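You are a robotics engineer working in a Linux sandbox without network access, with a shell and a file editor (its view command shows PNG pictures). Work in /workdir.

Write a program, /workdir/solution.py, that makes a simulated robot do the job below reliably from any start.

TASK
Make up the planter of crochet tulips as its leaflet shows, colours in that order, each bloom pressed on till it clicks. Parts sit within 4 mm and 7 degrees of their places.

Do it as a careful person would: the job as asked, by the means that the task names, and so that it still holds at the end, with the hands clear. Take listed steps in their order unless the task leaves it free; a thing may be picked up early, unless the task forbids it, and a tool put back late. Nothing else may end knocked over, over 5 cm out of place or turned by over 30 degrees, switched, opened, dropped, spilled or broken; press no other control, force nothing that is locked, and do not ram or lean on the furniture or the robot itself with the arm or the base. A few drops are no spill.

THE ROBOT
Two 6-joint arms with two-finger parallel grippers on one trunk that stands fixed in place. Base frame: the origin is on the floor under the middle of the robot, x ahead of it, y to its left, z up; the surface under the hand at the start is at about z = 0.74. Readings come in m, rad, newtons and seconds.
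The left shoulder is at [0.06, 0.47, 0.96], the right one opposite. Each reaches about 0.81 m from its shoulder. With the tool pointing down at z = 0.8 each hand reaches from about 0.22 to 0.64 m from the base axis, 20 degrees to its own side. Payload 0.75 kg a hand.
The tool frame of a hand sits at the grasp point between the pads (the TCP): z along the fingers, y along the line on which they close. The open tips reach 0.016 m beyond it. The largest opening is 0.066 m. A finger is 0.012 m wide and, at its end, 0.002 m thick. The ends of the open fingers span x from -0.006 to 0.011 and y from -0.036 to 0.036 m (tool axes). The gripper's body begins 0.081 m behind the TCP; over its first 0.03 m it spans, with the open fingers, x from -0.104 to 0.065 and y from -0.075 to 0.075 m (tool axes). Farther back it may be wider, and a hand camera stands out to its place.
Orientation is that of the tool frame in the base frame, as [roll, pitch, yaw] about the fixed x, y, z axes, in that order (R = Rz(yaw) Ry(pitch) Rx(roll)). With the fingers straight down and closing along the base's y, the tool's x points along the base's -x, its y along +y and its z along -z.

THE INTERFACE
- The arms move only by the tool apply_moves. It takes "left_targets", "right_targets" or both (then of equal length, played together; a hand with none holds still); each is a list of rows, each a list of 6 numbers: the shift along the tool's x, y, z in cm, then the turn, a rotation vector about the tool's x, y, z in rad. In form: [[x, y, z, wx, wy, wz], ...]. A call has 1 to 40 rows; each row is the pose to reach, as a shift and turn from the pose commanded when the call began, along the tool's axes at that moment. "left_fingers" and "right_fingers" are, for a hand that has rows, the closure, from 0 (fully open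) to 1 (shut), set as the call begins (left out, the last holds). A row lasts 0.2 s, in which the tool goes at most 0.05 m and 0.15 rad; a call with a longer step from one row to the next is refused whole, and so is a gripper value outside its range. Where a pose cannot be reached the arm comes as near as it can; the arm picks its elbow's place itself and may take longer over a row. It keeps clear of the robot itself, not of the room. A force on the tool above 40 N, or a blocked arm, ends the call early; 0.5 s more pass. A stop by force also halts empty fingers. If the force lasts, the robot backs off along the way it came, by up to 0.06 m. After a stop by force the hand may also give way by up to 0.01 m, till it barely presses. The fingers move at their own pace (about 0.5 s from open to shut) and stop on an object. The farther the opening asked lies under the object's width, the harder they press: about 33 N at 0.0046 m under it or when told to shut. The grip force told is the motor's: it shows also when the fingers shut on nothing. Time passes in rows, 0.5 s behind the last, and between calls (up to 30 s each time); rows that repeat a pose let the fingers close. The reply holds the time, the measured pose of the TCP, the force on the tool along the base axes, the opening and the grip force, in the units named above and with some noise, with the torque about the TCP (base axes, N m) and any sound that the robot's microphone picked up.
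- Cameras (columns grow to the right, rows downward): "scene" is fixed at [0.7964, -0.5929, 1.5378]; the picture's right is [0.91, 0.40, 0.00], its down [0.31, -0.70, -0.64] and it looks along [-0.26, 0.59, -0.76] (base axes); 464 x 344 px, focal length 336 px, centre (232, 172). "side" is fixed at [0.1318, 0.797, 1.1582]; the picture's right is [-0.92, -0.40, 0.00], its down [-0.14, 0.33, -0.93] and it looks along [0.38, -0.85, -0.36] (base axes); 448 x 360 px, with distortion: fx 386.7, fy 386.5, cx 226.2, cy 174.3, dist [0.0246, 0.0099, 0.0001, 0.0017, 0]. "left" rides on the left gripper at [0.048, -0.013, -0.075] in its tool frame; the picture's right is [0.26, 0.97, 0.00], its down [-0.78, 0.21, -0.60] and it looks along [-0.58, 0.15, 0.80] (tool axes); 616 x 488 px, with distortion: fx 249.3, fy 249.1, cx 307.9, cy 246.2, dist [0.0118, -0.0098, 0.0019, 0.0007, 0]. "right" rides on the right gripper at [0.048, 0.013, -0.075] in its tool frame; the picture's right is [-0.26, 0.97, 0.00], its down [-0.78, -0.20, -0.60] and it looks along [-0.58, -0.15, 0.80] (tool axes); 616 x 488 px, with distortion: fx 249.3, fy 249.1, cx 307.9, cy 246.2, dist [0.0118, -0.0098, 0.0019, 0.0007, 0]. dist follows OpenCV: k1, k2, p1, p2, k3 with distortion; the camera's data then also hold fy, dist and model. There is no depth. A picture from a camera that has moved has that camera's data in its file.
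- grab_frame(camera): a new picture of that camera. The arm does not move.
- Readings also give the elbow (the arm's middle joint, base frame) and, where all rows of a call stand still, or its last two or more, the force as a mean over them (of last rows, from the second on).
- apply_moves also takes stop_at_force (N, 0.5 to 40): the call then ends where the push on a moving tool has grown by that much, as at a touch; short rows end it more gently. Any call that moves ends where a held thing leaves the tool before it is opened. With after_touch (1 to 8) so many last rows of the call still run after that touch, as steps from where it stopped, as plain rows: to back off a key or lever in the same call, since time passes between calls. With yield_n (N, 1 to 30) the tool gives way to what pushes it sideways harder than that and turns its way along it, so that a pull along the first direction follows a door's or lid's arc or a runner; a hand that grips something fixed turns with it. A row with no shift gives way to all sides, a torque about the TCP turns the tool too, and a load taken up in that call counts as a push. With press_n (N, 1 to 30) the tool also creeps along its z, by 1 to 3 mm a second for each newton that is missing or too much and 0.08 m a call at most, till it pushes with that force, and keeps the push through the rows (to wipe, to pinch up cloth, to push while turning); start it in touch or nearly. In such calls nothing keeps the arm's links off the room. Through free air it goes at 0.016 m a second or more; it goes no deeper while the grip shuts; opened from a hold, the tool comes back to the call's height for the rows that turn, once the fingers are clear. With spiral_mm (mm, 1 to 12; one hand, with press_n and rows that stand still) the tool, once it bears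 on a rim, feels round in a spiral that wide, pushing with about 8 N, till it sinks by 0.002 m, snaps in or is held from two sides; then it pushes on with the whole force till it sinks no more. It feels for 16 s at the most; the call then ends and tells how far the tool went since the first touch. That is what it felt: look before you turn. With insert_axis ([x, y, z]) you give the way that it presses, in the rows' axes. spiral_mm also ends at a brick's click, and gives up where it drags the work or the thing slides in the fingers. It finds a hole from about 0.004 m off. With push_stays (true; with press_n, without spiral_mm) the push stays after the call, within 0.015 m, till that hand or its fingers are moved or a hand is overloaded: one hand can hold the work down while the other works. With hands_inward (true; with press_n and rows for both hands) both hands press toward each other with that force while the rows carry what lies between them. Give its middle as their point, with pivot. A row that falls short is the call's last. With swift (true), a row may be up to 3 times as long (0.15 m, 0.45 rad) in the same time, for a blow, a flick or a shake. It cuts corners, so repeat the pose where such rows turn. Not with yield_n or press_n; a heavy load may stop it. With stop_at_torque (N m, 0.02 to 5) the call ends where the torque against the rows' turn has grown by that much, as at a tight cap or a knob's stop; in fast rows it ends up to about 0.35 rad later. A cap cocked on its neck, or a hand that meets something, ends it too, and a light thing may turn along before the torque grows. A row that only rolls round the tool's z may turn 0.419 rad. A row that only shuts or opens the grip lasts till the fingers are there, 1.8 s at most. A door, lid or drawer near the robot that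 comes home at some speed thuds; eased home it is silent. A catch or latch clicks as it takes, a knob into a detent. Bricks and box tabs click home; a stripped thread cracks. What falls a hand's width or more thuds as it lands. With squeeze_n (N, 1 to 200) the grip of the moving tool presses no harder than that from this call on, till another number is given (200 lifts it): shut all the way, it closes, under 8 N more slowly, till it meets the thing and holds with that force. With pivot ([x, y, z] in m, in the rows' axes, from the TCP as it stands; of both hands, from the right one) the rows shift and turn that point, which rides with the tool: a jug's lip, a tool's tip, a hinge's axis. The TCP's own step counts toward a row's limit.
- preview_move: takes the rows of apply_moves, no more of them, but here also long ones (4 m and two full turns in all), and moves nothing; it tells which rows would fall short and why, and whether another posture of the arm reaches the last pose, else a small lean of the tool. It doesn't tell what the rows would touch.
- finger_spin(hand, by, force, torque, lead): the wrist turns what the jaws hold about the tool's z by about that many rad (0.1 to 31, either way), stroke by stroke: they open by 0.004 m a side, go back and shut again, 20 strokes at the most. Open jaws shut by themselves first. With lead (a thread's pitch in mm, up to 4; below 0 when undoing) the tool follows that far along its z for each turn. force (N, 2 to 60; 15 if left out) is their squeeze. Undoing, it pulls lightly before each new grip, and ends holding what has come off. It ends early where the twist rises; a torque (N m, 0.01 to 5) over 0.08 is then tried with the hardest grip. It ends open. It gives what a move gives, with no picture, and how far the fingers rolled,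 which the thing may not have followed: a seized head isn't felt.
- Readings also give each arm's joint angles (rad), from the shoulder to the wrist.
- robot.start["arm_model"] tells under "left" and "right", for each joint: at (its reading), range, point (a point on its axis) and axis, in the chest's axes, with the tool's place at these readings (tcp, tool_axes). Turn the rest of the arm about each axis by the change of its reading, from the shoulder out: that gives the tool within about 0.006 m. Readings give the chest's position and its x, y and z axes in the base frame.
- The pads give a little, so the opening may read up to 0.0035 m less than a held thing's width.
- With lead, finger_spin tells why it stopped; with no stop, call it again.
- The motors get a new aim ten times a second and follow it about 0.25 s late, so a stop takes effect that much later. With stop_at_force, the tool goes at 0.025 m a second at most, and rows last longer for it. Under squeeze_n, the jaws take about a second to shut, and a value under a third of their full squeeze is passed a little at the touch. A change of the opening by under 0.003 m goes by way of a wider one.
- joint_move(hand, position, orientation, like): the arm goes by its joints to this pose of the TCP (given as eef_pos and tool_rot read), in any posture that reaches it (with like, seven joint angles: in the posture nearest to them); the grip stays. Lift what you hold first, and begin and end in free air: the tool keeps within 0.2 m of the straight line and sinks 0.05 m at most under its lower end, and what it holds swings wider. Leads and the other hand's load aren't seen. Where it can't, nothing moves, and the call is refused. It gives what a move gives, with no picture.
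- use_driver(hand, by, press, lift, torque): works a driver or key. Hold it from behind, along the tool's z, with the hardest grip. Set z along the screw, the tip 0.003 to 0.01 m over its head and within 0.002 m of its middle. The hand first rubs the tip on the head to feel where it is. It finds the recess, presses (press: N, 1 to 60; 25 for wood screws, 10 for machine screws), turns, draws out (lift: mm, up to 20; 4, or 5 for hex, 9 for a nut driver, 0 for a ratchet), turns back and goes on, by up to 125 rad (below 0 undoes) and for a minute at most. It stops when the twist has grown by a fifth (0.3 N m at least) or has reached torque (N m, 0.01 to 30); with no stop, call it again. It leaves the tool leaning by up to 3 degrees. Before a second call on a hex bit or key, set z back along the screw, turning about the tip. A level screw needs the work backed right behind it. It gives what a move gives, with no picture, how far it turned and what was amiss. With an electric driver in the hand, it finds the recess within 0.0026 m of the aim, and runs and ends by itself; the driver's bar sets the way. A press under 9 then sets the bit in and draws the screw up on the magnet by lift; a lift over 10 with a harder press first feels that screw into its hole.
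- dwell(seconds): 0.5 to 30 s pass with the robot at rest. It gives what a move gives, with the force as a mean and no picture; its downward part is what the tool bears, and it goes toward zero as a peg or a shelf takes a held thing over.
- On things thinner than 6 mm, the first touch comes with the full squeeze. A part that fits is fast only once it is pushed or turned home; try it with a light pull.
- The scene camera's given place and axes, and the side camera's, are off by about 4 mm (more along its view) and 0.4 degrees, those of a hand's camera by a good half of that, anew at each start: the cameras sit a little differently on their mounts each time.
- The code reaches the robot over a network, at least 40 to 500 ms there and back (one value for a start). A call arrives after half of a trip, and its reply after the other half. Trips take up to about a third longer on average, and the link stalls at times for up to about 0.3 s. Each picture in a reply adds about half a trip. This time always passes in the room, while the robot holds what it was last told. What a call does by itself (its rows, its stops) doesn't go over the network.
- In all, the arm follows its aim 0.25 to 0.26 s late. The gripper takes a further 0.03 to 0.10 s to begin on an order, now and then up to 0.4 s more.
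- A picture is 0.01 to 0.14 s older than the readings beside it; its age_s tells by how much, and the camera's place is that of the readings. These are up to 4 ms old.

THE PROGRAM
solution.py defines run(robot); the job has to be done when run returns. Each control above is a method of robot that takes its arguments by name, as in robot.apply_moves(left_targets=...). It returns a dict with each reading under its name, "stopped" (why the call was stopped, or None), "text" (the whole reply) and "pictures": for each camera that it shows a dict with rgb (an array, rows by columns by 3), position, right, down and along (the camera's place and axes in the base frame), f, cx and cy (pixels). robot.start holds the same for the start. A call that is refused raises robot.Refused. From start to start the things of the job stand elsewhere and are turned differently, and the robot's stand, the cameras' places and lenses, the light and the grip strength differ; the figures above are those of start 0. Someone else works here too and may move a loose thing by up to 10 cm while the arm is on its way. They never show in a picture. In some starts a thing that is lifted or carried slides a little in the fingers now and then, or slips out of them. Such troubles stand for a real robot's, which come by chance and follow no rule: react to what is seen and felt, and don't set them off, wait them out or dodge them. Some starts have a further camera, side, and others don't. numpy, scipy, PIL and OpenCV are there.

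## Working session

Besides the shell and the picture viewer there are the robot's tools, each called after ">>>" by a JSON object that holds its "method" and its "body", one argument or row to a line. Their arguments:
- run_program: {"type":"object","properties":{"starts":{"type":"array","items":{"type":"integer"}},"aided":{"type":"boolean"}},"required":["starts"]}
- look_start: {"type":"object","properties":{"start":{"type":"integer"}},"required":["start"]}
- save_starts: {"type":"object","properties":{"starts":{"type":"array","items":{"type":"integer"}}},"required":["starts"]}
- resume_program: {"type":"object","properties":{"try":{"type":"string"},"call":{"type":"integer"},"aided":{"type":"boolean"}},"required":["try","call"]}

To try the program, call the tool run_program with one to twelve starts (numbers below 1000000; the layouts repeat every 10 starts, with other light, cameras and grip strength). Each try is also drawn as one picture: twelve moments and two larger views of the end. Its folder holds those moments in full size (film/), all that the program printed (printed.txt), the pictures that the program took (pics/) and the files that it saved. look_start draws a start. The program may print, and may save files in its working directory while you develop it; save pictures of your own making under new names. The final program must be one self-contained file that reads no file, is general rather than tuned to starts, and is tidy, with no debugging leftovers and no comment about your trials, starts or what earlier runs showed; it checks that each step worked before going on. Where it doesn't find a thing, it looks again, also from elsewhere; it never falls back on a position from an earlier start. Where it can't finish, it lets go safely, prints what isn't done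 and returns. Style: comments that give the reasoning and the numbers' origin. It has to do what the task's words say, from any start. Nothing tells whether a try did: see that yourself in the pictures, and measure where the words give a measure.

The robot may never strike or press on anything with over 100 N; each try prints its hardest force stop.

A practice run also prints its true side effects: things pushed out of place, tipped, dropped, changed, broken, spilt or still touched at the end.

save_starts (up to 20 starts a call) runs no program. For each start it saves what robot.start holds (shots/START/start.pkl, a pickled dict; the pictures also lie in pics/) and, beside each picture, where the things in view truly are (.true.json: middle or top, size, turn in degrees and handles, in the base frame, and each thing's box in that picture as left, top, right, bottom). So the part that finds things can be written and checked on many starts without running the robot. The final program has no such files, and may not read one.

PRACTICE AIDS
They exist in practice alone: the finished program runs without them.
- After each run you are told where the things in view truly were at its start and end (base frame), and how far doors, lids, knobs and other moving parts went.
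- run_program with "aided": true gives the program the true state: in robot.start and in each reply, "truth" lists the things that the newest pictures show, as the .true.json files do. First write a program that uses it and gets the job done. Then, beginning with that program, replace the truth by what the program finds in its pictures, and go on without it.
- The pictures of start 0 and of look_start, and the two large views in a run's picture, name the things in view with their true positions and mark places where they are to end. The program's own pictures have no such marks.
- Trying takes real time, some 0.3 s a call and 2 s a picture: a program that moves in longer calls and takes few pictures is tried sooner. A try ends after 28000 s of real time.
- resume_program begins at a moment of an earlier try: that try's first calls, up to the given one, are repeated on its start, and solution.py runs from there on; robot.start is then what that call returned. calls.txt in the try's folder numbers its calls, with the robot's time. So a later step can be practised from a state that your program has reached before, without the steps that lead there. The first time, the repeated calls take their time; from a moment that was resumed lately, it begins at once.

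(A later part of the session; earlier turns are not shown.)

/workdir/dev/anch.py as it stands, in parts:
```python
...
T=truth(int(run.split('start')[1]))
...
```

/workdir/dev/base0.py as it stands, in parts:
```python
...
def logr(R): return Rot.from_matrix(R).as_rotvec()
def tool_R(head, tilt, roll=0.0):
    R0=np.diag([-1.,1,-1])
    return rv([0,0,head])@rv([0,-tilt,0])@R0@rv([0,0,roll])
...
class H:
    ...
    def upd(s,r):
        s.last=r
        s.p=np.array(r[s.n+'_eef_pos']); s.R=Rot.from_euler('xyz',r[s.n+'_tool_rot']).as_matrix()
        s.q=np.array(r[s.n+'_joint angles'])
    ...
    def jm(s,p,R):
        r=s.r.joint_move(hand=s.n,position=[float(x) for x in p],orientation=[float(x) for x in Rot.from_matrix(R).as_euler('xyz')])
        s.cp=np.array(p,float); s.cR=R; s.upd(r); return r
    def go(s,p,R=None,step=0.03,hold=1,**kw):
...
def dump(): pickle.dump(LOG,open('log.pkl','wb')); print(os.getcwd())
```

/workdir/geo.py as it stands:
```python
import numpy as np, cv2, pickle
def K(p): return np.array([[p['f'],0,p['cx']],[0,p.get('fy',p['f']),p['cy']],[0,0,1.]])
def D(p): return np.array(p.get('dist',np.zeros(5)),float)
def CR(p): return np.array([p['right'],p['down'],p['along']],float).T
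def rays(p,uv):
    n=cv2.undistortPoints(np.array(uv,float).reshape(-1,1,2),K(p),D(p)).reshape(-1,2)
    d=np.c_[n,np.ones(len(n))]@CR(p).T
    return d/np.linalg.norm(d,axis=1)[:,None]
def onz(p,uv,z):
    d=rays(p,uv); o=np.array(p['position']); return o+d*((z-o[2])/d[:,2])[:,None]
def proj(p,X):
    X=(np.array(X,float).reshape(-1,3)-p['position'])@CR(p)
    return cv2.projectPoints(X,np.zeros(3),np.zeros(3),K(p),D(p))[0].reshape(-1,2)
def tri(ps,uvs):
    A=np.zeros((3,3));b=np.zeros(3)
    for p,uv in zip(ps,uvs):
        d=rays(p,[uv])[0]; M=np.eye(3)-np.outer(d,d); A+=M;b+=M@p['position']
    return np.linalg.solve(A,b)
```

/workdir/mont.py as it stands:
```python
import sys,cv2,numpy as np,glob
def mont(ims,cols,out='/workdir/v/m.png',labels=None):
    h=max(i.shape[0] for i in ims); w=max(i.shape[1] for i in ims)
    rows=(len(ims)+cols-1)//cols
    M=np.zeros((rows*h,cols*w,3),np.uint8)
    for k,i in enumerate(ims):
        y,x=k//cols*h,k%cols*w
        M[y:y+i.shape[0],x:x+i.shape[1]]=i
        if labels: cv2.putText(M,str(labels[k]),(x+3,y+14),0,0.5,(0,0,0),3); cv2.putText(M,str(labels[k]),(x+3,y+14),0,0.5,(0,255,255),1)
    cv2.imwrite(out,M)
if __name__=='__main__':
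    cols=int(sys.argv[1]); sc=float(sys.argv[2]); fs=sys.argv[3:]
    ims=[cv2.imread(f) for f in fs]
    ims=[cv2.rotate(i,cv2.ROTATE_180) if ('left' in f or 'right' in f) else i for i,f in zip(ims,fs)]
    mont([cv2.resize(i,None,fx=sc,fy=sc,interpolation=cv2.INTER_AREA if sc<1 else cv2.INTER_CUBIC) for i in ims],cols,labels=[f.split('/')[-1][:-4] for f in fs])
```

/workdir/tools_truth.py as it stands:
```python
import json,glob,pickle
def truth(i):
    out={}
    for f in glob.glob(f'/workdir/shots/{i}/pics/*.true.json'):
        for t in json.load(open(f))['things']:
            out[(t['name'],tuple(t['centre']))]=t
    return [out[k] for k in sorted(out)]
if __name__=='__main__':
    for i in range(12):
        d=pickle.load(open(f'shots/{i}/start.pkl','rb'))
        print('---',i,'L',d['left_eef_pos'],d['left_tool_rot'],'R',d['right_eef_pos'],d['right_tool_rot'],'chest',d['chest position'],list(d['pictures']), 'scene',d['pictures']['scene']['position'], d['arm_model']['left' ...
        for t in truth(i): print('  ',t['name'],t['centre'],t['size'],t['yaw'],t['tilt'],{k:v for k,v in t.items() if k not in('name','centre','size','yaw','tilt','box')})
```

```bash
cd /workdir; cat > dev/fit.py <<'E'
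import sys; sys.path.insert(0,'/workdir')
from geo import *
from scipy.spatial.transform import Rotation as Rot
from scipy.optimize import least_squares
np.set_printoptions(precision=2,suppress=True,linewidth=170)
rv=lambda v: Rot.from_rotvec(v).as_matrix()
J6=[0,1,3,4,5,6]
def fk(m,q):
    R=np.eye(3);t=np.array([0,0,0.96]);P=[];A=[]
    for j in J6:
        p=R@np.array(m['point'][j])+t; a=R@np.array(m['axis'][j]); a/=np.linalg.norm(a); P.append(p);A.append(a)
        Q=rv(a*(q[j]-m['at'][j])); R=Q@R; t=Q@(t-p)+p
    return np.array(P),np.array(A),R@m['tcp']+t,R@np.array(m['tool_axes']).T
def load(run):
    V,start,X,masks=pickle.load(open(f'{run}/sfm.pkl','rb')); V=[v for v in V if v['good']>60]
    for v in V:
        h=v['hands'][v['cam']]; v['P'],v['A'],tcp,Rt=fk(start['arm_model'][v['cam']],h['q']); v['fkerr']=tcp-h['p']
        P,A=v['P'],v['A']
        coms=[((P[1]+P[2])/2,0.7,2),((P[2]+P[4])/2,0.8,3),(P[4]+0.4*(tcp-P[4]),0.8,6)]
        v['tau']=np.array([sum(A[j]@np.cross(c-P[j],[0,0,-9.8*m]) for c,m,n in coms if j<n) for j in range(6)])
    return V,start
def model(v,x,use):
    h=v['hands'][v['cam']]; c=np.array(v['pic']['position']); R=CR(v['pic'])
    Q=rv(h['R']@x[6:9]); c=h['p']+Q@(c-h['p'])+h['R']@x[9:12]; R=Q@R
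    dq=x[:6]+x[12:18]*v['tau']+x[18:24]*np.tanh(v['tau']/0.05)+x[24:30]*(h['q'][J6]-[.5,0,1.7,0,1.1,0])
    for j in range(5,-1,-1):
        Q=rv(v['A'][j]*dq[j]); c=v['P'][j]+Q@(c-v['P'][j]); R=Q@R
    Q=rv(x[30:33]); c=Q@(c-v['P'][1])+v['P'][1]+x[33:36]; R=Q@R
    return c,R
if __name__=='__main__':
  for run in sys.argv[1:]:
    V,start=load(run); A,B,holes=pickle.load(open(f'{run}/anch.pkl','rb'))
    print('fk err',np.abs([v['fkerr'] for v in V]).max(0)*1000)
    c0=np.array([0.5,0,0.8])
    for name,sel in [('off+tool',range(12)),('+compl',list(range(12))+[13,14,15,16]),('+backlash',list(range(12))+[13,14,15,16,21,22]),('+gain',list(range(12))+[13,14,15,16]+list(range(24,30))),('+base',list(range(12))+[13,14,15,16]+list(range(30,36)))]:
        sel=list(sel); n=len(sel)
        def un(z):
            o={}
            for k,s in enumerate(('left','right')):
                x=np.zeros(36); x[sel]=z[7+k*n:7+(k+1)*n]; o[s]=x
            return o
        def f(z,out=False):
            G=rv(z[:3]); W=lambda p:(1+z[6])*G@(p-c0)+c0+z[3:6]; xs=un(z); E=[]
            for v in V:
                c,R=model(v,xs[v['cam']],None); E.append(np.r_[(W(v['est']['position'])-c)*1000,Rot.from_matrix(G@CR(v['est'])@R.T).as_rotvec()*300])
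            if out: return np.array(E),xs,np.array([(W(a)-b)*1000 for a,b in zip(A,B)]),np.array([W(h)[2]*1000 for h in holes])
            Hh=np.array([W(h) for h in holes])
            return np.r_[np.ravel(E),np.ravel([(W(a)-b)*1000*[2,2,.7] for a,b in zip(A,B)]),(Hh[:,2]-0.792)*2000,(np.linalg.norm(Hh[4:]-Hh[:2],axis=1)-0.2)*3000,z[7:]*10]
        z=least_squares(f,np.zeros(7+2*n),loss='soft_l1',max_nfev=25).x; E,xs,ea,hz=f(z,True)
        print(name,'rms mm',np.sqrt((E[:,:3]**2).mean(0)),'deg',np.degrees(np.sqrt((E[:,3:]**2).mean(0))/300),'anchor',np.abs(ea).max(0),'scale',z[6].round(4))
        for s,x in xs.items(): print('   ',s,'off',np.degrees(x[:6]),'toolrot',np.degrees(x[6:9]),'t',x[9:12]*1000,'rest',np.degrees(x[sel[12:]]))
E
python3 dev/fit.py runs/006_start0 runs/006_start13
```

```text
fk err [0.52 0.68 0.9 ]
off+tool rms mm [0.62 0.72 0.93] deg [0.06 0.09 0.08] anchor [0.37 1.04 3.51] scale 0.0062
    left off [-0.14  0.25 -0.18 -0.43  1.26 -1.48] toolrot [-0.19 -0.04  1.17] t [-1.24 -0.68 -0.61] rest []
    right off [-0.76 -0.09  0.02  2.63 -0.12 -1.56] toolrot [-0.27 -0.31 -2.73] t [-1.52  0.02 -2.53] rest []
+compl rms mm [0.64 0.72 0.91] deg [0.06 0.09 0.08] anchor [0.38 0.92 3.56] scale 0.0064
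    left off [-0.15  0.34  0.29 -0.43  1.21 -1.5 ] toolrot [-0.17 -0.02  1.15] t [-0.92 -0.82 -0.62] rest [-0.01 -0.14 -0.3   0.22]
    right off [-0.75 -0.2   0.22  2.61 -0.13 -1.51] toolrot [-0.27 -0.29 -2.77] t [-1.39  0.01 -2.49] rest [ 0.02 -0.06 -0.14  0.11]
+backlash rms mm [0.64 0.71 0.9 ] deg [0.06 0.09 0.08] anchor [0.4  0.91 3.55] scale 0.0065
    left off [-0.15  0.36  0.25 -0.43  1.19 -1.48] toolrot [-0.17  0.    1.18] t [-0.87 -0.8  -0.64] rest [-0.01 -0.14 -0.13 -0.04 -0.04  0.06]
    right off [-0.76 -0.19  0.25  2.6  -0.17 -1.67] toolrot [-0.29 -0.28 -2.6 ] t [-1.38  0.08 -2.52] rest [ 0.02 -0.07  0.01 -0.1  -0.04  0.09]
+gain rms mm [0.59 0.68 0.9 ] deg [0.06 0.09 0.08] anchor [0.56 0.71 3.46] scale 0.0073
    left off [-0.13  0.23  0.07 -0.44  1.25 -1.37] toolrot [-0.21 -0.04  1.29] t [-1.   -0.43 -0.25] rest [-0.   -0.09 -0.32  0.92  0.13  0.21  0.29 -0.06  0.36  0.  ]
    right off [-0.79  0.31  0.05  2.6  -0.11 -1.52] toolrot [-0.28 -0.33 -2.77] t [-1.57  0.07 -2.26] rest [-0.11  0.01  0.28  0.14  0.16  0.69 -0.02  0.16 -0.04  0.03]
+base rms mm [0.52 0.63 0.87] deg [0.05 0.09 0.08] anchor [0.43 0.38 2.13] scale 0.0063
    left off [-0.06  0.27  0.69 -0.49  1.08 -1.53] toolrot [-0.21  0.02  1.1 ] t [ 0.1  -0.92  0.37] rest [ 0.   -0.18 -0.1   0.44  0.1   0.71  0.06  0.24 -0.14  0.53]
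    right off [-0.34  0.03 -0.03  2.65 -0.06 -1.73] toolrot [-0.25 -0.2  -2.49] t [-2.42  0.54 -3.03] rest [ 0.01 -0.04 -0.28 -0.11  0.28  0.73 -0.34  0.13 -0.19  0.12]
fk err [0.67 0.89 1.1 ]
off+tool rms mm [0.51 0.63 1.14] deg [0.09 0.11 0.07] anchor [3.87 0.76 5.09] scale -0.0018
    left off [ 1.37  0.46 -0.42 -4.23  1.46  0.37] toolrot [-0.18 -0.38  0.16] t [ 0.1   0.9  -0.61] rest []
    right off [-1.52  0.14 -0.47  3.78  2.73  1.59] toolrot [-0.09 -0.26  1.95] t [-3.15  1.97 -1.7 ] rest []
+compl rms mm [0.53 0.64 1.07] deg [0.09 0.11 0.07] anchor [3.59 0.64 5.32] scale -0.0018
    left off [ 1.33  0.61 -0.65 -4.2   1.45  0.31] toolrot [-0.17 -0.4   0.12] t [ 0.01  0.92 -0.69] rest [-0.02  0.06  0.09 -0.18]
    right off [-1.52  0.23 -0.89  3.78  2.81  1.51] toolrot [-0.07 -0.11  2.  ] t [-2.83  1.85 -1.69] rest [-0.01  0.09 -0.59 -0.64]
+backlash rms mm [0.53 0.64 1.07] deg [0.09 0.11 0.06] anchor [3.6  0.64 5.32] scale -0.0018
    left off [ 1.33  0.62 -0.66 -4.21  1.45  0.32] toolrot [-0.16 -0.41  0.13] t [-0.02  0.91 -0.7 ] rest [-0.02  0.07 -0.07 -0.33  0.05  0.02]
    right off [-1.52  0.23 -0.88  3.78  2.81  1.56] toolrot [-0.07 -0.12  1.96] t [-2.87  1.85 -1.72] rest [-0.01  0.09 -0.82 -0.65  0.05  0.01]
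+gain rms mm [0.5  0.64 1.06] deg [0.1  0.11 0.07] anchor [2.56 0.64 5.42] scale -0.0016
    left off [ 1.3   1.05 -1.2  -4.19  1.41  0.07] toolrot [-0.18 -0.42 -0.1 ] t [-0.4   1.31 -0.49] rest [-0.11  0.22  0.47 -0.12  0.03  0.63  0.26  0.26  0.22  0.09]
    right off [-1.52  0.07 -1.17  3.79  2.87  1.41] toolrot [-0.04 -0.07  2.05] t [-2.38  1.62 -1.71] rest [ 0.06  0.1  -1.19 -0.79 -0.18 -0.29  0.09 -0.3  -0.06 -0.1 ]
+base rms mm [0.37 0.46 0.82] deg [0.05 0.09 0.05] anchor [0.23 0.13 3.93] scale -0.002
    left off [ 0.58  0.62 -0.54 -4.09  1.52 -0.04] toolrot [-0.02 -0.02 -0.15] t [ 0.33  1.89 -2.85] rest [ 0.    0.06  0.01 -0.34  0.42 -0.33 -0.58  0.26 -0.25  0.06]
    right off [-0.6  -0.42 -0.27  3.76  2.77  1.72] toolrot [ 0.06 -0.31  1.94] t [-1.35  2.81 -1.38] rest [ 0.01  0.05 -0.32 -0.5   0.47  0.6  -0.6   0.54 -0.16 -0.09]
```

```bash
cd /workdir
cat > dev/kin0.py <<'E'
J6=[0,1,3,4,5,6]
class Kin:
    def __init__(s,m,chest):
        s.P=np.array(m['point'])[J6]+chest; s.A=np.array(m['axis'])[J6]; s.A/=np.linalg.norm(s.A,axis=1)[:,None]; s.at=np.array(m['at'])[J6]
        s.t=np.array(m['tcp'])+chest; u,_,vt=np.linalg.svd(np.array(m['tool_axes']).T); s.R=u@vt
    def fk(s,q):
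        R=np.eye(3);t=np.zeros(3);P=[];A=[]
        for j in range(6):
            p=R@s.P[j]+t; a=R@s.A[j]; P.append(p);A.append(a)
            Q=rv(a*(q[j]-s.at[j])); R=Q@R; t=Q@(t-p)+p
        p=R@s.t+t; P=np.array(P);A=np.array(A)
        return p,R@s.R,np.c_[np.cross(A,p-P),A].T
    def ik(s,p,R,q):
        q=q.copy()
        for _ in range(30):
            a,B,J=s.fk(q); e=np.r_[p-a,logr(R@B.T)]
            if np.abs(e).max()<1e-6: break
            d=np.linalg.solve(J.T@J+1e-6*np.eye(6),J.T@e); q+=d*min(1,0.4/np.abs(d).max())
        return q
E
cat > dev/e3.py <<'E'
def run(robot):
    L=H(robot,'left'); R=H(robot,'right'); d=np.radians
    out=[]
    def rec(h,k,tag):
        qm=k.ik(h.p,h.R,h.q[J6]); qc=k.ik(h.cp,h.cR,qm)
        r=h.last; out.append(dict(tag=tag,arm=h.n,t=r['time_s'],qm=qm,qr=h.q[J6],qc=qc,p=h.p,cp=h.cp,F=np.r_[r[h.n+'_contact_force'],r[h.n+'_torque']],J=k.fk(qm)[2]))
    R.jm([0.35,-0.35,1.05],tool_R(0,d(10)))
    h=L; k=Kin(robot.start['arm_model']['left'],np.array([0,0,0.96]))
    h.jm([0.42,0.08,0.98],tool_R(d(-50),d(35))); rec(h,k,'jm')
    for i in range(4): h.upd(robot.dwell(seconds=1.0)); rec(h,k,'dw')
    q0=k.ik(h.cp,h.cR,h.q[J6])
    st=np.array([1,1,1,3,3,3])*0.002
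    for n in list(range(1,11))+list(range(9,-11,-1)):
        p,Rm,_=k.fk(q0+st*n); h.go(p,Rm,hold=0); rec(h,k,'step')
    for i in range(6): h.upd(robot.dwell(seconds=2.0)); rec(h,k,'dw')
    for n in (10,-10,10,-10):
        p,Rm,_=k.fk(q0+st*n); h.go(p,Rm,hold=0); rec(h,k,'big'); h.upd(robot.dwell(seconds=0.5)); rec(h,k,'dw')
    pickle.dump(out,open('out.pkl','wb'))
E
cat dev/base0.py dev/kin0.py dev/e3.py > solution.py
```

```text
(no output)
```

>>> {"method": "run_program", "body": {
  "starts": [0],
  "aided": true
}}

```text
start 0: the program ran to its end; ended at 72 s after 50 calls; force stops 0; side effects: none; picture: runs/007_start0/film.png
truly, at the start (base frame, m): clay planter middle [0.561, -0.029, 0.763], turned -94.0 degrees; soil pad middle [0.449, -0.032, 0.766], turned -95.0 degrees; tulip stem middle [0.484, 0.173, 0.814], turned -87.0 degrees; leaf pair middle [0.385, 0.372, 0.776], turned 102.0 degrees; tulip stem middle [0.524, 0.174, 0.814], turned -87.0 degrees; leaf pair middle [0.629, 0.311, 0.776], turned 122.0 degrees; tulip stem middle [0.57, 0.175, 0.814], turned -87.0 degrees; leaf pair middle [0.752, 0.285, 0.776], turned -144.0 degrees; tulip stem middle [0.608, 0.178, 0.814], turned -87.0 degrees; leaf pair middle [0.435, 0.265, 0.776], turned -83.0 degrees; tulip stem middle [0.651, 0.177, 0.814], turned -87.0 degrees; leaf pair middle [0.543, 0.359, 0.776], turned -13.0 degrees; crochet toadstool middle [0.364, 0.159, 0.769], turned 75.0 degrees; tulip bloom middle [0.646, -0.225, 0.76], turned 17.0 degrees; tulip bloom middle [0.481, -0.249, 0.76], turned 111.0 degrees; tulip bloom middle [0.545, -0.308, 0.76], turned 111.0 degrees
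truly, at the end (base frame, m): clay planter middle [0.561, -0.029, 0.763], turned -94.0 degrees; soil pad middle [0.449, -0.032, 0.766], turned -95.0 degrees; tulip stem middle [0.484, 0.173, 0.814], turned -87.0 degrees; leaf pair middle [0.385, 0.372, 0.776], turned 102.0 degrees; tulip stem middle [0.524, 0.174, 0.814], turned -87.0 degrees; leaf pair middle [0.629, 0.311, 0.776], turned 122.0 degrees; tulip stem middle [0.57, 0.175, 0.814], turned -87.0 degrees; leaf pair middle [0.752, 0.285, 0.776], turned -144.0 degrees; tulip stem middle [0.608, 0.178, 0.814], turned -87.0 degrees; leaf pair middle [0.435, 0.265, 0.776], turned -83.0 degrees; tulip stem middle [0.651, 0.177, 0.814], turned -87.0 degrees; leaf pair middle [0.543, 0.359, 0.776], turned -13.0 degrees; crochet toadstool middle [0.364, 0.159, 0.769], turned 75.0 degrees; tulip bloom middle [0.646, -0.225, 0.76], turned 17.0 degrees; tulip bloom middle [0.481, -0.249, 0.76], turned 111.0 degrees; tulip bloom middle [0.545, -0.308, 0.76], turned 111.0 degrees
```

```bash
cd /workdir; R=$(ls -d runs/* | tail -1); python3 -c "
import pickle,numpy as np
np.set_printoptions(precision=1,suppress=True,linewidth=170,floatmode='fixed',formatter={'float':lambda x:'%5.1f'%x})
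o=pickle.load(open('$R/out.pkl','rb')); q0=o[0]['qc']
for r in o: print('%4s %5.1f'%(r['tag'],r['t']),'%5.1f'%((r['qc']-q0)[0]*1000),'lag',(r['qc']-r['qm'])*1000,'dp',(r['p']-r['cp'])*1000,'tau',r['J'].T@r['F']*10)
"
```

```text
  jm   3.8   0.0 lag [  4.3  -6.3  -3.1   3.7  -8.4  -4.9] dp [  0.5   3.3  -5.5] tau [  2.6 -12.8 -11.9   0.9  -3.6   0.4]
  dw   5.7  -0.0 lag [  3.1  -6.4  -5.4   4.6  -5.9  -6.6] dp [  0.0   3.1  -6.2] tau [ -3.2 -12.0  -5.5  -0.5  -0.6   0.4]
  dw   7.6  -0.0 lag [  2.9  -6.5  -6.3   4.7  -4.9  -6.7] dp [ -0.1   3.1  -6.5] tau [ -0.6  -8.9  -2.0  -0.1   1.2   0.1]
  dw   9.4  -0.0 lag [  2.0  -7.3  -6.1   7.6  -5.1  -9.8] dp [ -0.2   3.0  -6.9] tau [  0.7  -7.3  -0.8   0.5   1.5   0.4]
  dw  11.3  -0.0 lag [  2.3  -7.4  -7.0   5.3  -4.2  -6.0] dp [ -0.3   3.0  -7.2] tau [  2.1 -10.8  -3.5   0.5   0.5   0.2]
step  12.3   2.0 lag [  3.9  -7.8  -5.6   2.9  -6.6  -1.2] dp [  0.0   3.4  -7.1] tau [ -1.0  -3.1   9.0  -1.3   5.6  -0.8]
step  13.4   4.0 lag [  6.9  -6.9  -3.6  -7.1  -1.3   8.3] dp [  1.3   2.6  -5.1] tau [ -0.9 -13.4 -10.9  -0.2  -2.9  -0.1]
step  14.4   6.0 lag [  3.3  -6.2  -7.9   4.6   4.9   0.2] dp [  0.9   2.5  -5.9] tau [ -3.2  -9.9  -7.5  -0.6  -2.1  -0.1]
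step  15.5   8.0 lag [  5.4  -6.3  -5.3   1.1   4.0   9.4] dp [  1.8   2.5  -5.0] tau [ -2.1 -10.2  -5.8  -1.5  -1.5  -1.1]
step  16.5  10.0 lag [  4.1  -8.1  -2.9   3.1   1.0  -0.8] dp [  1.5   2.1  -5.2] tau [  0.7 -13.9 -10.3   0.3  -3.2  -0.3]
step  17.6  12.0 lag [  5.0  -6.4  -5.6   0.6   7.4   2.3] dp [  1.9   2.0  -4.8] tau [ -1.8 -12.8 -11.0  -0.3  -3.8   0.0]
step  18.6  14.0 lag [  4.0  -7.7  -3.6   4.6   1.1   0.4] dp [  1.5   2.4  -5.3] tau [ -4.5 -10.6  -5.7  -2.2  -1.6  -0.9]
step  19.7  16.0 lag [  5.7  -8.9  -0.4  -2.1   2.2  11.2] dp [  2.2   1.6  -4.6] tau [ -2.7 -10.0  -8.5  -1.5  -3.1  -1.0]
step  20.8  18.0 lag [ -0.5  -8.6  -2.1  11.0   2.3  -7.3] dp [  0.7   1.0  -5.1] tau [  1.5 -16.0 -11.6   0.5  -2.8  -0.3]
step  21.9  20.0 lag [  1.6  -7.1  -6.5   0.8   4.8   0.1] dp [  0.1   1.4  -5.7] tau [  1.7  -9.0  -4.4   0.5  -0.8   0.2]
step  22.9  18.0 lag [ -0.8 -10.0  -8.3  -3.7  -4.2   0.1] dp [ -2.8   1.6  -8.6] tau [ -0.4  -6.2  -7.3   1.4  -1.9   1.1]
step  23.9  16.0 lag [ -2.2 -12.6  -9.5  -1.6  -6.0  -3.1] dp [ -3.6   1.8 -10.7] tau [  4.4  -1.4   0.7   1.8   1.7   0.5]
step  25.2  14.0 lag [ -4.5 -13.9 -12.4   3.2  -3.3  -6.5] dp [ -4.2   1.7 -12.3] tau [  4.7   0.0  -0.4   1.4   0.9   0.4]
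step  26.3  12.0 lag [ -5.0 -16.5 -13.0   4.2  -0.4  -9.8] dp [ -4.1   1.3 -13.7] tau [  5.1  -7.9  -9.9   2.8  -3.3   1.3]
step  27.4  10.0 lag [ -3.8 -17.6 -16.2  -2.4  -1.5  -9.7] dp [ -4.9   1.9 -15.5] tau [  6.2  11.7  21.3   1.9   9.9   0.9]
step  28.4   8.0 lag [ -3.3 -19.6 -15.4  -7.0  -9.2  -0.8] dp [ -5.9   2.3 -17.1] tau [ -1.1   9.0  22.4   0.4  12.0   1.1]
step  29.4   6.0 lag [ -4.3 -21.4 -16.3  -1.5  -5.5  -6.6] dp [ -5.4   2.2 -18.1] tau [ -7.2  12.0  13.8  -0.7   6.2   1.1]
step  30.5   4.0 lag [ -7.1 -24.2 -15.4   6.3  -1.1 -15.4] dp [ -5.1   1.1 -18.9] tau [  1.1  16.6  19.4   0.4   8.3   0.4]
step  31.5   2.0 lag [ -4.2 -26.2 -14.5  -1.6  -5.5  -2.0] dp [ -5.0   1.7 -20.1] tau [  1.5  12.9  15.7   0.5   6.5   0.6]
step  32.6  -0.0 lag [ -6.1 -27.3 -14.1   3.1  -4.3 -10.5] dp [ -5.0   1.1 -20.5] tau [  2.9  12.9   2.1   1.9  -1.4   1.0]
step  33.6  -2.0 lag [ -4.2 -28.9 -15.4  -1.9  -7.4   0.3] dp [ -5.2   1.9 -22.2] tau [  4.2  20.1  16.9   0.8   5.1   0.3]
step  34.7  -4.0 lag [ -2.6 -30.2 -17.2 -10.8  -7.4   3.0] dp [ -5.6   2.0 -23.7] tau [ -0.9  19.9  11.7   1.1   2.4   1.3]
step  35.7  -6.0 lag [ -4.3 -32.9 -16.2   0.7  -7.4  -7.0] dp [ -5.0   2.0 -24.8] tau [  5.9  21.9  13.5   1.8   3.7   0.6]
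step  36.8  -8.0 lag [ -3.3 -30.2 -17.6  -2.1  -7.8   0.6] dp [ -5.1   2.4 -24.1] tau [ -2.8  22.6  14.5  -0.4   3.8   0.2]
step  37.9 -10.0 lag [ -4.4 -30.8 -16.3  -4.8  -8.9  -1.3] dp [ -5.6   1.5 -24.1] tau [  5.1  19.0   9.0   2.2   1.7   1.0]
step  38.9 -12.0 lag [ -5.0 -31.1 -16.1   6.0 -11.6  -6.1] dp [ -5.1   2.4 -24.6] tau [ -1.4  22.8  14.3   0.2   4.1   0.2]
step  40.0 -14.0 lag [ -5.8 -27.7 -18.6   1.9  -7.9  -8.8] dp [ -5.7   1.7 -23.4] tau [  2.6  18.0  12.1   0.7   3.6   0.3]
step  41.2 -16.0 lag [ -5.4 -29.0 -18.4   6.2  -7.5  -7.3] dp [ -5.0   2.0 -24.1] tau [  6.9  19.2   8.3   1.6   1.2   0.1]
step  42.3 -18.0 lag [ -2.4 -30.8 -18.6  -6.9 -10.3  -0.9] dp [ -5.2   2.3 -25.6] tau [ -0.7  22.5  13.6   0.5   3.5   0.7]
step  43.3 -20.0 lag [ -4.5 -29.8 -17.8   0.3  -6.4  -4.1] dp [ -4.7   1.4 -24.3] tau [  0.4  19.4  14.3   0.6   4.5   0.5]
  dw  46.2 -20.0 lag [ -4.2 -28.1 -14.7   4.1  -7.6  -5.8] dp [ -3.9   1.4 -22.3] tau [  3.3  17.6   4.7   1.0  -0.5   0.3]
  dw  49.1 -20.0 lag [ -4.1 -27.1 -15.5   3.9  -3.9  -6.8] dp [ -3.6   1.2 -21.6] tau [  3.3  12.8  -0.4   1.2  -2.5   0.5]
  dw  51.9 -20.0 lag [ -2.5 -26.4 -14.0  -0.9  -5.2  -0.9] dp [ -3.3   1.3 -20.8] tau [  0.9   8.6  -2.1   0.4  -2.8   0.4]
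  dw  54.7 -20.0 lag [ -3.5 -25.9 -12.1   3.7  -7.4  -5.4] dp [ -3.2   1.2 -20.0] tau [  3.1  10.8   0.2   1.2  -1.9   0.4]
  dw  57.6 -20.0 lag [ -2.8 -24.3 -13.1   2.4  -5.9  -4.1] dp [ -3.1   1.4 -19.4] tau [ -5.2  12.8   2.8  -0.7  -0.8   0.3]
  dw  60.4 -20.0 lag [ -2.3 -23.5 -13.4   1.3  -4.5  -3.1] dp [ -2.9   1.4 -18.9] tau [  1.6  11.0   1.9   0.8  -1.0   0.6]
 big  61.9  20.0 lag [  1.9  -2.7  -1.4   9.1  -7.2   1.0] dp [  0.4   2.6  -2.8] tau [  0.1  -5.6  -5.3  -0.9  -2.4  -1.0]
  dw  63.2  20.0 lag [  2.1  -3.4  -1.7   7.5  -9.1   0.5] dp [ -0.0   2.8  -3.4] tau [  2.2 -11.7  -7.7  -0.3  -2.1  -1.0]
 big  64.7 -20.0 lag [ -3.6 -30.9 -21.1  -2.1  -4.4  -3.5] dp [ -4.9   1.9 -26.0] tau [  3.1  23.5  15.3   1.6   4.6   0.9]
  dw  66.0 -20.0 lag [ -4.0 -31.0 -16.6   0.6  -4.1  -2.7] dp [ -4.0   1.1 -24.2] tau [  3.9  20.5  15.4   1.6   4.6   0.8]
 big  67.5  20.0 lag [ -0.3  -9.5   5.2   6.1  -7.7  -0.5] dp [  0.4   0.3  -3.8] tau [ -5.5 -13.7 -12.0  -2.2  -4.4  -1.0]
  dw  68.8  20.0 lag [ -0.1  -9.6   3.6   1.2  -8.0   1.6] dp [ -0.3   0.3  -4.4] tau [  1.3 -13.5  -8.2  -0.1  -2.2  -0.6]
 big  70.2 -20.0 lag [ -2.3 -27.8 -23.1  -3.8  -6.2  -7.4] dp [ -5.1   2.9 -25.4] tau [  5.2  19.7  12.3   2.2   3.6   1.0]
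  dw  71.6 -20.0 lag [ -1.8 -27.8 -22.7  -5.2  -4.5  -4.6] dp [ -4.8   2.7 -25.0] tau [  0.7  19.9  14.6   1.2   5.2   1.0]
```

```bash
cd /workdir; R=$(ls -d runs/* | tail -1); python3 -c "
import pickle,numpy as np
np.set_printoptions(precision=1,suppress=True,linewidth=170,floatmode='fixed',formatter={'float':lambda x:'%6.1f'%x})
o=pickle.load(open('$R/out.pkl','rb')); q0=o[0]['qc']; print(q0*1000)
for r in o[:24]+o[-14:]: print('%4s'%(r['tag']),'%5.1f'%((r['qc']-q0)[0]*1000),'qr',(r['qr']-q0)*1000,'lag',(r['qc']-r['qr'])*1000,'p',r['p']*1000)
"
```

```text
[ 812.4  247.0 1637.5   57.3  648.7  -95.9]
  jm   0.0 qr [  -4.4    6.0    4.5   -5.3    5.3    6.9] lag [   4.4   -6.0   -4.5    5.3   -5.3   -6.9] p [ 420.5   83.3  974.5]
  dw  -0.0 qr [  -4.4    6.0    4.5   -5.3    5.3    4.9] lag [   4.4   -6.0   -4.5    5.3   -5.3   -4.9] p [ 420.0   83.1  973.8]
  dw  -0.0 qr [  -2.4    8.0    4.5   -5.3    5.3    4.9] lag [   2.4   -8.0   -4.5    5.3   -5.3   -4.9] p [ 419.9   83.1  973.5]
  dw  -0.0 qr [  -2.4    8.0    6.5   -5.3    5.3    4.9] lag [   2.4   -8.0   -6.5    5.3   -5.3   -4.9] p [ 419.8   83.0  973.1]
  dw  -0.0 qr [  -2.4    8.0    6.5   -5.3    5.3    4.9] lag [   2.4   -8.0   -6.5    5.3   -5.3   -4.9] p [ 419.7   83.0  972.8]
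step   2.0 qr [  -2.4   10.0    8.5    3.7   12.3    4.9] lag [   4.4   -8.0   -6.5    2.3   -6.3    1.1] p [ 417.7   83.2  970.4]
step   4.0 qr [  -2.4   11.0    8.5   17.7   12.3    4.9] lag [   6.4   -7.0   -4.5   -5.7   -0.3    7.1] p [ 416.6   82.2  969.9]
step   6.0 qr [   0.6   13.0   13.5   15.7   12.3   13.9] lag [   5.4   -7.0   -7.5    2.3    5.7    4.1] p [ 413.8   81.9  966.7]
step   8.0 qr [   2.6   15.0   13.5   22.7   19.3   15.9] lag [   5.4   -7.0   -5.5    1.3    4.7    8.1] p [ 412.3   81.8  965.2]
step  10.0 qr [   6.6   17.0   13.5   26.7   26.3   30.9] lag [   3.4   -7.0   -3.5    3.3    3.7   -0.9] p [ 409.6   81.2  962.5]
step  12.0 qr [   7.6   18.0   18.5   33.7   28.3   34.9] lag [   4.4   -6.0   -6.5    2.3    7.7    1.1] p [ 407.6   81.0  960.6]
step  14.0 qr [   9.6   22.0   18.5   38.7   40.3   39.9] lag [   4.4   -8.0   -4.5    3.3    1.7    2.1] p [ 404.7   81.2  957.7]
step  16.0 qr [  11.6   24.0   18.5   47.7   42.3   39.9] lag [   4.4   -8.0   -2.5    0.3    5.7    8.1] p [ 403.0   80.3  956.1]
step  18.0 qr [  18.6   27.0   18.5   43.7   53.3   60.9] lag [  -0.6   -9.0   -0.5   10.3    0.7   -6.9] p [ 399.0   79.6  953.2]
step  20.0 qr [  18.6   27.0   25.5   57.7   56.3   60.9] lag [   1.4   -7.0   -5.5    2.3    3.7   -0.9] p [ 395.9   79.9  950.4]
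step  18.0 qr [  18.6   29.0   25.5   57.7   58.3   53.9] lag [  -0.6  -11.0   -7.5   -3.7   -4.3    0.1] p [ 395.5   80.2  949.7]
step  16.0 qr [  18.6   29.0   25.5   47.7   53.3   53.9] lag [  -2.6  -13.0   -9.5    0.3   -5.3   -5.9] p [ 397.2   80.5  950.0]
step  14.0 qr [  18.6   29.0   25.5   38.7   46.3   48.9] lag [  -4.6  -15.0  -11.5    3.3   -4.3   -6.9] p [ 399.0   80.5  950.7]
step  12.0 qr [  16.6   29.0   25.5   31.7   35.3   44.9] lag [  -4.6  -17.0  -13.5    4.3    0.7   -8.9] p [ 401.6   80.3  951.7]
step  10.0 qr [  13.6   29.0   25.5   33.7   32.3   37.9] lag [  -3.6  -19.0  -15.5   -3.7   -2.3   -7.9] p [ 403.2   81.0  952.2]
step   8.0 qr [  11.6   29.0   24.5   28.7   32.3   27.9] lag [  -3.6  -21.0  -16.5   -4.7   -8.3   -3.9] p [ 404.6   81.6  953.1]
step   6.0 qr [  11.6   29.0   22.5   17.7   23.3   25.9] lag [  -5.6  -23.0  -16.5    0.3   -5.3   -7.9] p [ 407.5   81.6  954.5]
step   4.0 qr [   9.6   29.0   20.5    5.7   12.3   25.9] lag [  -5.6  -25.0  -16.5    6.3   -0.3  -13.9] p [ 410.2   80.7  956.1]
step   2.0 qr [   6.6   27.0   17.5    5.7   11.3    9.9] lag [  -4.6  -25.0  -15.5    0.3   -5.3   -3.9] p [ 412.7   81.5  957.4]
  dw -20.0 qr [ -16.4    8.0   -3.5  -64.3  -53.7  -54.1] lag [  -3.6  -28.0  -16.5    4.3   -6.3   -5.9] p [ 438.5   84.0  983.8]
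  dw -20.0 qr [ -16.4    8.0   -5.5  -64.3  -55.7  -54.1] lag [  -3.6  -28.0  -14.5    4.3   -4.3   -5.9] p [ 438.8   83.8  984.5]
  dw -20.0 qr [ -16.4    6.0   -5.5  -64.3  -55.7  -54.1] lag [  -3.6  -26.0  -14.5    4.3   -4.3   -5.9] p [ 439.1   83.9  985.3]
  dw -20.0 qr [ -16.4    6.0   -5.5  -64.3  -55.7  -54.1] lag [  -3.6  -26.0  -14.5    4.3   -4.3   -5.9] p [ 439.2   83.8  986.1]
  dw -20.0 qr [ -16.4    4.0   -7.5  -64.3  -55.7  -54.1] lag [  -3.6  -24.0  -12.5    4.3   -4.3   -5.9] p [ 439.3   84.0  986.7]
  dw -20.0 qr [ -16.4    4.0   -7.5  -62.3  -55.7  -54.1] lag [  -3.6  -24.0  -12.5    2.3   -4.3   -5.9] p [ 439.5   84.0  987.2]
 big  20.0 qr [  18.6   24.0   20.5   50.7   67.3   58.9] lag [   1.4   -4.0   -0.5    9.3   -7.3    1.1] p [ 396.2   81.1  953.3]
  dw  20.0 qr [  18.6   24.0   22.5   50.7   68.3   60.9] lag [   1.4   -4.0   -2.5    9.3   -8.3   -0.9] p [ 395.8   81.3  952.7]
 big -20.0 qr [ -16.4   11.0    1.5  -59.3  -56.7  -54.1] lag [  -3.6  -31.0  -21.5   -0.7   -3.3   -5.9] p [ 437.5   84.5  980.1]
  dw -20.0 qr [ -16.4   11.0   -2.5  -59.3  -56.7  -58.1] lag [  -3.6  -31.0  -17.5   -0.7   -3.3   -1.9] p [ 438.4   83.7  981.9]
 big  20.0 qr [  20.6   29.0   15.5   54.7   67.3   60.9] lag [  -0.6   -9.0    4.5    5.3   -7.3   -0.9] p [ 396.2   78.8  952.3]
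  dw  20.0 qr [  20.6   31.0   15.5   57.7   68.3   60.9] lag [  -0.6  -11.0    4.5    2.3   -8.3   -0.9] p [ 395.5   78.8  951.7]
 big -20.0 qr [ -18.4    8.0    3.5  -55.3  -53.7  -54.1] lag [  -1.6  -28.0  -23.5   -4.7   -6.3   -5.9] p [ 437.3   85.5  980.7]
  dw -20.0 qr [ -18.4    8.0    1.5  -55.3  -53.7  -56.1] lag [  -1.6  -28.0  -21.5   -4.7   -6.3   -3.9] p [ 437.6   85.3  981.1]
```

```bash
cd /workdir
cat > dev/ba_test.py <<'E'
import sys; sys.path.insert(0,'/workdir'); sys.path.insert(0,'/workdir/dev')
from geo import *
from fit import load,fk,J6,rv
from tools_truth import truth
from scipy.spatial.transform import Rotation as Rot
from scipy.optimize import least_squares
np.set_printoptions(precision=2,suppress=True,linewidth=170)
# per-joint 6dof frame errors as candidates
def model(v,x):
    h=v['hands'][v['cam']]; c=np.array(v['pic']['position']); R=CR(v['pic'])
    c=c+h['R']@x['camt']; R=rv(h['R']@x['camr'])@R
    dq=x['off']+x['compl']*v['tau']+x['back']*np.tanh(v['tau']/0.05)+x['gain']*(h['q'][J6]-[.5,0,1.7,0,1.1,0])
    P=v['P']
    for j in range(5,-1,-1):
        if j==2: c=c+x['len'][1]*(P[4]-P[2])/0.3
        if j==1: c=c+x['len'][0]*(P[2]-P[1])/0.306
        Q=rv(v['A'][j]*dq[j]); c=P[j]+Q@(c-P[j]); R=Q@R
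    Q=rv(np.r_[x['baser'],0]); c=Q@(c-P[1])+P[1]+x['baset']; R=Q@R
    return c,R
SZ=dict(camt=3,camr=3,off=6,compl=6,back=6,gain=6,len=2,baser=2,baset=3)
for run in sys.argv[1:]:
    V,start=load(run); A,B,holes=pickle.load(open(f'{run}/anch.pkl','rb'))
    pad=[t for t in truth(int(run.split('start')[1])) if t['name']=='soil pad'][0]
    c0=np.array([0.5,0,0.8])
    for extra in [[],['len'],['baset'],['baser'],['baset','baser'],['compl','len'],['compl','len','baset','baser']]:
        keys=['camt','camr','off']+extra; n=sum(SZ[k] for k in keys)
        def un(z):
            o={}
            for k,s in enumerate(('left','right')):
                x={a:np.zeros(b) for a,b in SZ.items()}; i=7+k*n
                for a in keys: x[a]=z[i:i+SZ[a]]; i+=SZ[a]
                o[s]=x
            return o
        def f(z,out=False):
            G=rv(z[:3]); W=lambda p:(1+z[6])*G@(p-c0)+c0+z[3:6]; xs=un(z); E=[]
            for v in V:
                c,R=model(v,xs[v['cam']]); dc=W(v['est']['position'])-c; w=Rot.from_matrix(G@CR(v['est'])@R.T).as_rotvec()
                E.append(np.r_[(dc+np.cross(w,0.3*R[:,2]))*1000,w*300])
            Hh=np.array([W(h) for h in holes]); an=np.array([(W(a)-b)*1000 for a,b in zip(A,B)]); pc=(Hh.mean(0)-pad['centre'])[:2]*1000
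            if out: return np.array(E),xs,an,Hh,pc
            return np.r_[np.ravel(E),an[:,:2].ravel()*2,(an[:,2]-an[:,2].mean())*2,pc*2,(Hh[:,2]-Hh[:,2].mean())*2000,(Hh[:,2].mean()-.792)*300,z[7:]*10]
        z=least_squares(f,np.zeros(7+2*n),loss='soft_l1',max_nfev=15).x; E,xs,ea,Hh,pc=f(z,True)
        print(extra,'rms mm',np.sqrt((E[:,:3]**2).mean(0)),'deg',np.degrees(np.sqrt((E[:,3:]**2).mean(0))/300),'anchor xy',np.abs(ea[:,:2]).max(0),'z',ea[:,2],'holez',Hh[[0,5],2]*1000,'pitch',np.linalg.norm(Hh[4:]-Hh[:2],axis=1)*250)
        for s,x in xs.items(): print('      ',s,*[f'{k} {x[k]*(1000 if k in("camt","len","baset") else 57.3)}' for k in keys if k!='off'])
E
python3 dev/ba_test.py runs/006_start0 runs/006_start13
```

```text
[] rms mm [0.48 0.45 0.65] deg [0.07 0.09 0.08] anchor xy [0.31 0.95] z [4.28 4.09 3.98] holez [792.18 792.73] pitch [49.81 49.81]
       left camt [-1.49 -0.02 -0.21] camr [-0.2  -0.06  1.28]
       right camt [-0.51 -2.63 -2.07] camr [-0.21 -0.33 -2.64]
['len'] rms mm [0.57 0.49 0.65] deg [0.06 0.1  0.17] anchor xy [0.37 0.87] z [3.62 3.6  3.63] holez [791.23 791.88] pitch [49.77 49.77]
       left camt [-0.83  0.16  0.66] camr [-0.22 -0.19  1.35] len [-0.26  1.21]
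       right camt [-0.7  -2.48 -1.84] camr [-0.14 -0.39 -2.07] len [-0.75 -1.6 ]
['baset'] rms mm [0.55 0.66 0.57] deg [0.05 0.1  0.18] anchor xy [0.51 0.5 ] z [3.46 3.24 3.18] holez [791.56 791.97] pitch [49.8 49.8]
       left camt [-0.13 -0.82  0.47] camr [-0.25 -0.11  1.31] baset [ 2.79 -0.32  1.19]
       right camt [-1.92 -0.13 -1.56] camr [-0.06 -0.38 -1.95] baset [ 1.79 -5.95 -0.32]
['baser'] rms mm [0.41 0.37 0.6 ] deg [0.05 0.1  0.08] anchor xy [0.41 0.95] z [6.08 6.19 6.14] holez [793.17 794.19] pitch [49.79 49.79]
       left camt [-1.1   0.08  0.61] camr [-0.25  0.03  1.55] baser [-0.34 -0.32]
       right camt [-0.87 -2.47 -2.77] camr [-0.23 -0.31 -2.69] baser [-0.16 -0.19]
['baset', 'baser'] rms mm [0.53 0.64 0.56] deg [0.05 0.1  0.18] anchor xy [0.51 0.5 ] z [3.52 3.28 3.24] holez [791.74 792.06] pitch [49.8 49.8]
       left camt [-0.28 -0.8   0.44] camr [-0.28 -0.01  1.31] baset [ 2.76 -0.45  1.1 ] baser [-0.14 -0.15]
       right camt [-1.98  0.02 -1.58] camr [ 0.   -0.35 -1.96] baset [ 1.84 -6.03 -0.5 ] baser [ 0.13 -0.  ]
['compl', 'len'] rms mm [1.24 1.43 1.53] deg [0.15 0.2  0.2 ] anchor xy [1.28 1.08] z [3.64 3.89 3.77] holez [790.09 791.5 ] pitch [49.68 49.68]
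       left camt [-1.34  0.33  1.28] camr [-0.13 -0.22  1.31] compl [-0.   -0.01  0.14 -0.04  0.08  0.  ] len [-1.    0.06]
       right camt [-1.06 -4.98 -0.68] camr [-0.1  -0.42 -1.72] compl [ 0.    0.04 -0.04 -0.04 -0.07 -0.  ] len [-0.54 -3.21]
['compl', 'len', 'baset', 'baser'] rms mm [1.84 2.92 4.  ] deg [0.67 0.67 0.91] anchor xy [0.6  0.67] z [3.02 3.13 2.71] holez [789.35 790.96] pitch [49.69 49.69]
       left camt [-2.69 -2.5   1.31] camr [-0.06 -0.02  0.71] compl [-0.   -0.01  0.25 -0.02  0.    0.  ] len [-0.73 -1.39] baset [3.79 1.19 1.08] baser [ 0.06 -0.13]
       right camt [-3.39 -1.1  -0.62] camr [-0.16 -0.18 -0.63] compl [-0.    0.1  -0.12 -0.02 -0.03  0.  ] len [-0.41 -2.91] baset [-0.36  0.3   1.1 ] baser [0.21 0.01]
[] rms mm [0.54 0.58 0.86] deg [0.1  0.11 0.08] anchor xy [2.72 0.54] z [2.17 3.98 3.28] holez [791.36 789.9 ] pitch [50.08 50.03]
       left camt [-0.    0.38  0.28] camr [-0.22 -0.34 -0.13]
       right camt [-3.15  2.41 -0.57] camr [-0.15 -0.25  1.63]
['len'] rms mm [0.69 0.61 0.72] deg [0.1  0.1  0.08] anchor xy [0.54 1.32] z [2.11 4.   3.24] holez [791.38 789.83] pitch [50.21 50.16]
       left camt [-0.04  2.01  0.28] camr [-0.15 -0.37 -0.01] len [0.48 3.25]
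       right camt [-2.8   1.95 -0.53] camr [-0.17 -0.25  1.74] len [1.65 1.92]
['baset'] rms mm [0.38 0.33 0.59] deg [0.08 0.1  0.06] anchor xy [0.42 0.68] z [3.93 5.61 3.99] holez [792.75 790.76] pitch [50.01 49.96]
       left camt [ 0.29  1.03 -1.58] camr [-0.1  -0.27 -0.07] baset [ 2.98 -2.78 -1.93]
       right camt [-2.15  4.17 -0.07] camr [-0.05 -0.21  1.85] baset [ 8.32 -2.43  3.64]
['baser'] rms mm [0.44 0.47 0.67] deg [0.07 0.1  0.06] anchor xy [0.79 1.42] z [ 7.31 11.38 15.68] holez [798.86 799.27] pitch [50.12 50.07]
       left camt [-0.83  1.5  -1.57] camr [-0.03 -0.   -0.06] baser [ 0.25 -1.75]
       right camt [-2.06  2.98  0.12] camr [-0.06 -0.29  1.76] baser [ 0.39 -0.96]
['baset', 'baser'] rms mm [0.31 0.32 0.48] deg [0.06 0.1  0.05] anchor xy [0.93 0.21] z [3.89 3.9  3.72] holez [792.53 792.56] pitch [50.05 50.01]
       left camt [ 0.39  1.71 -2.19] camr [-0.02 -0.11 -0.07] baset [ 4.03 -3.51 -0.24] baser [ 0.36 -0.5 ]
       right camt [-1.74  4.63 -0.08] camr [ 0.06 -0.39  1.84] baset [ 8.26 -3.19 -0.08] baser [0.33 0.25]
['compl', 'len'] rms mm [0.91 0.95 1.16] deg [0.12 0.15 0.2 ] anchor xy [7.08 3.96] z [ 0.5   0.82 -0.72] holez [788.9  787.83] pitch [50.12 50.07]
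       left camt [-0.49  3.21 -0.81] camr [ 0.04 -0.32 -0.08] compl [ 0.    0.06  0.05 -0.01  0.16 -0.  ] len [-0.5  3.1]
       right camt [0.7  5.84 0.93] camr [-0.12 -0.26  1.91] compl [-0.    0.01 -0.11 -0.18  0.53  0.  ] len [-1.64  1.26]
['compl', 'len', 'baset', 'baser'] rms mm [0.89 0.6  0.92] deg [0.08 0.12 0.13] anchor xy [4.21 1.46] z [6.31 5.63 4.97] holez [794.48 794.62] pitch [49.93 49.88]
       left camt [-0.89  3.63 -3.14] camr [-0.   -0.04 -0.04] compl [-0.    0.03 -0.04 -0.05  0.11 -0.  ] len [-1.56  1.73] baset [ 3.37 -8.36  0.65] baser [ 0.21 -0.38]
       right camt [-2.45  6.75 -2.02] camr [-0.06 -0.3   1.93] compl [-0.    0.   -0.11 -0.01  0.41  0.  ] len [-1.51 -0.31] baset [15.54 -6.79 -1.27] baser [0.19 0.03]
```

```bash
cd /workdir; python3 -c "
import pickle,numpy as np
from scipy.spatial.transform import Rotation as Rot
np.set_printoptions(precision=4,suppress=True,linewidth=170)
for i in (0,1,2,7,13):
    d=pickle.load(open(f'shots/{i}/start.pkl','rb'))
    for s in('left','right'):
        p=d['pictures'][s]; R=Rot.from_euler('xyz',d[s+'_tool_rot']).as_matrix(); m=d['arm_model'][s]; P=np.array(m['point'])
        print(i,s,R.T@(p['position']-d[s+'_eef_pos']),R.T@p['along'],p['f'],p['cx'],p['cy'],p['dist'][:2],np.linalg.norm(P[3]-P[1]).round(4),np.linalg.norm(P[5]-P[3]).round(4),np.linalg.norm(m['tcp']-P[5]).round(4))
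"
python3 -c "
import cv2, numpy as np
from mont import mont
mont([cv2.resize(cv2.rotate(cv2.imread(f'shots/{i}/pics/000_left.png'),cv2.ROTATE_180),None,fx=.5,fy=.5,interpolation=cv2.INTER_AREA) for i in range(20)],5,labels=list(range(20)))"
```

```text
0 left [ 0.0476 -0.0126 -0.0754] [-0.5767  0.1528  0.8025] 249.3 307.9 246.2 [ 0.0118 -0.0098] 0.3059 0.3001 0.1997
0 right [ 0.0484  0.0118 -0.0756] [-0.577  -0.1532  0.8022] 249.3 307.9 246.2 [ 0.0118 -0.0098] 0.3059 0.2999 0.1998
1 left [ 0.0476 -0.0125 -0.0751] [-0.578   0.1524  0.8017] 249.3 307.9 246.2 [ 0.0118 -0.0098] 0.3059 0.3 0.1997
1 right [ 0.0481  0.0133 -0.0757] [-0.5785 -0.1533  0.8012] 249.3 307.9 246.2 [ 0.0118 -0.0098] 0.3059 0.3 0.1997
2 left [ 0.0475 -0.0126 -0.075 ] [-0.5757  0.152   0.8034] 249.3 307.9 246.2 [ 0.0118 -0.0098] 0.3058 0.3 0.1997
2 right [ 0.0486  0.0128 -0.0756] [-0.576  -0.1535  0.8029] 249.3 307.9 246.2 [ 0.0118 -0.0098] 0.3058 0.3 0.1998
7 left [ 0.0477 -0.0126 -0.0754] [-0.5766  0.1514  0.8029] 249.3 307.9 246.2 [ 0.0118 -0.0098] 0.3059 0.3 0.1997
7 right [ 0.047   0.0119 -0.0756] [-0.5768 -0.1531  0.8024] 249.3 307.9 246.2 [ 0.0118 -0.0098] 0.3059 0.3 0.1998
13 left [ 0.0478 -0.0129 -0.0751] [-0.5774  0.1519  0.8022] 249.3 307.9 246.2 [ 0.0118 -0.0098] 0.3058 0.2999 0.1997
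13 right [ 0.0461  0.0125 -0.0758] [-0.5765 -0.1541  0.8024] 249.3 307.9 246.2 [ 0.0118 -0.0098] 0.3058 0.2999 0.1998
```

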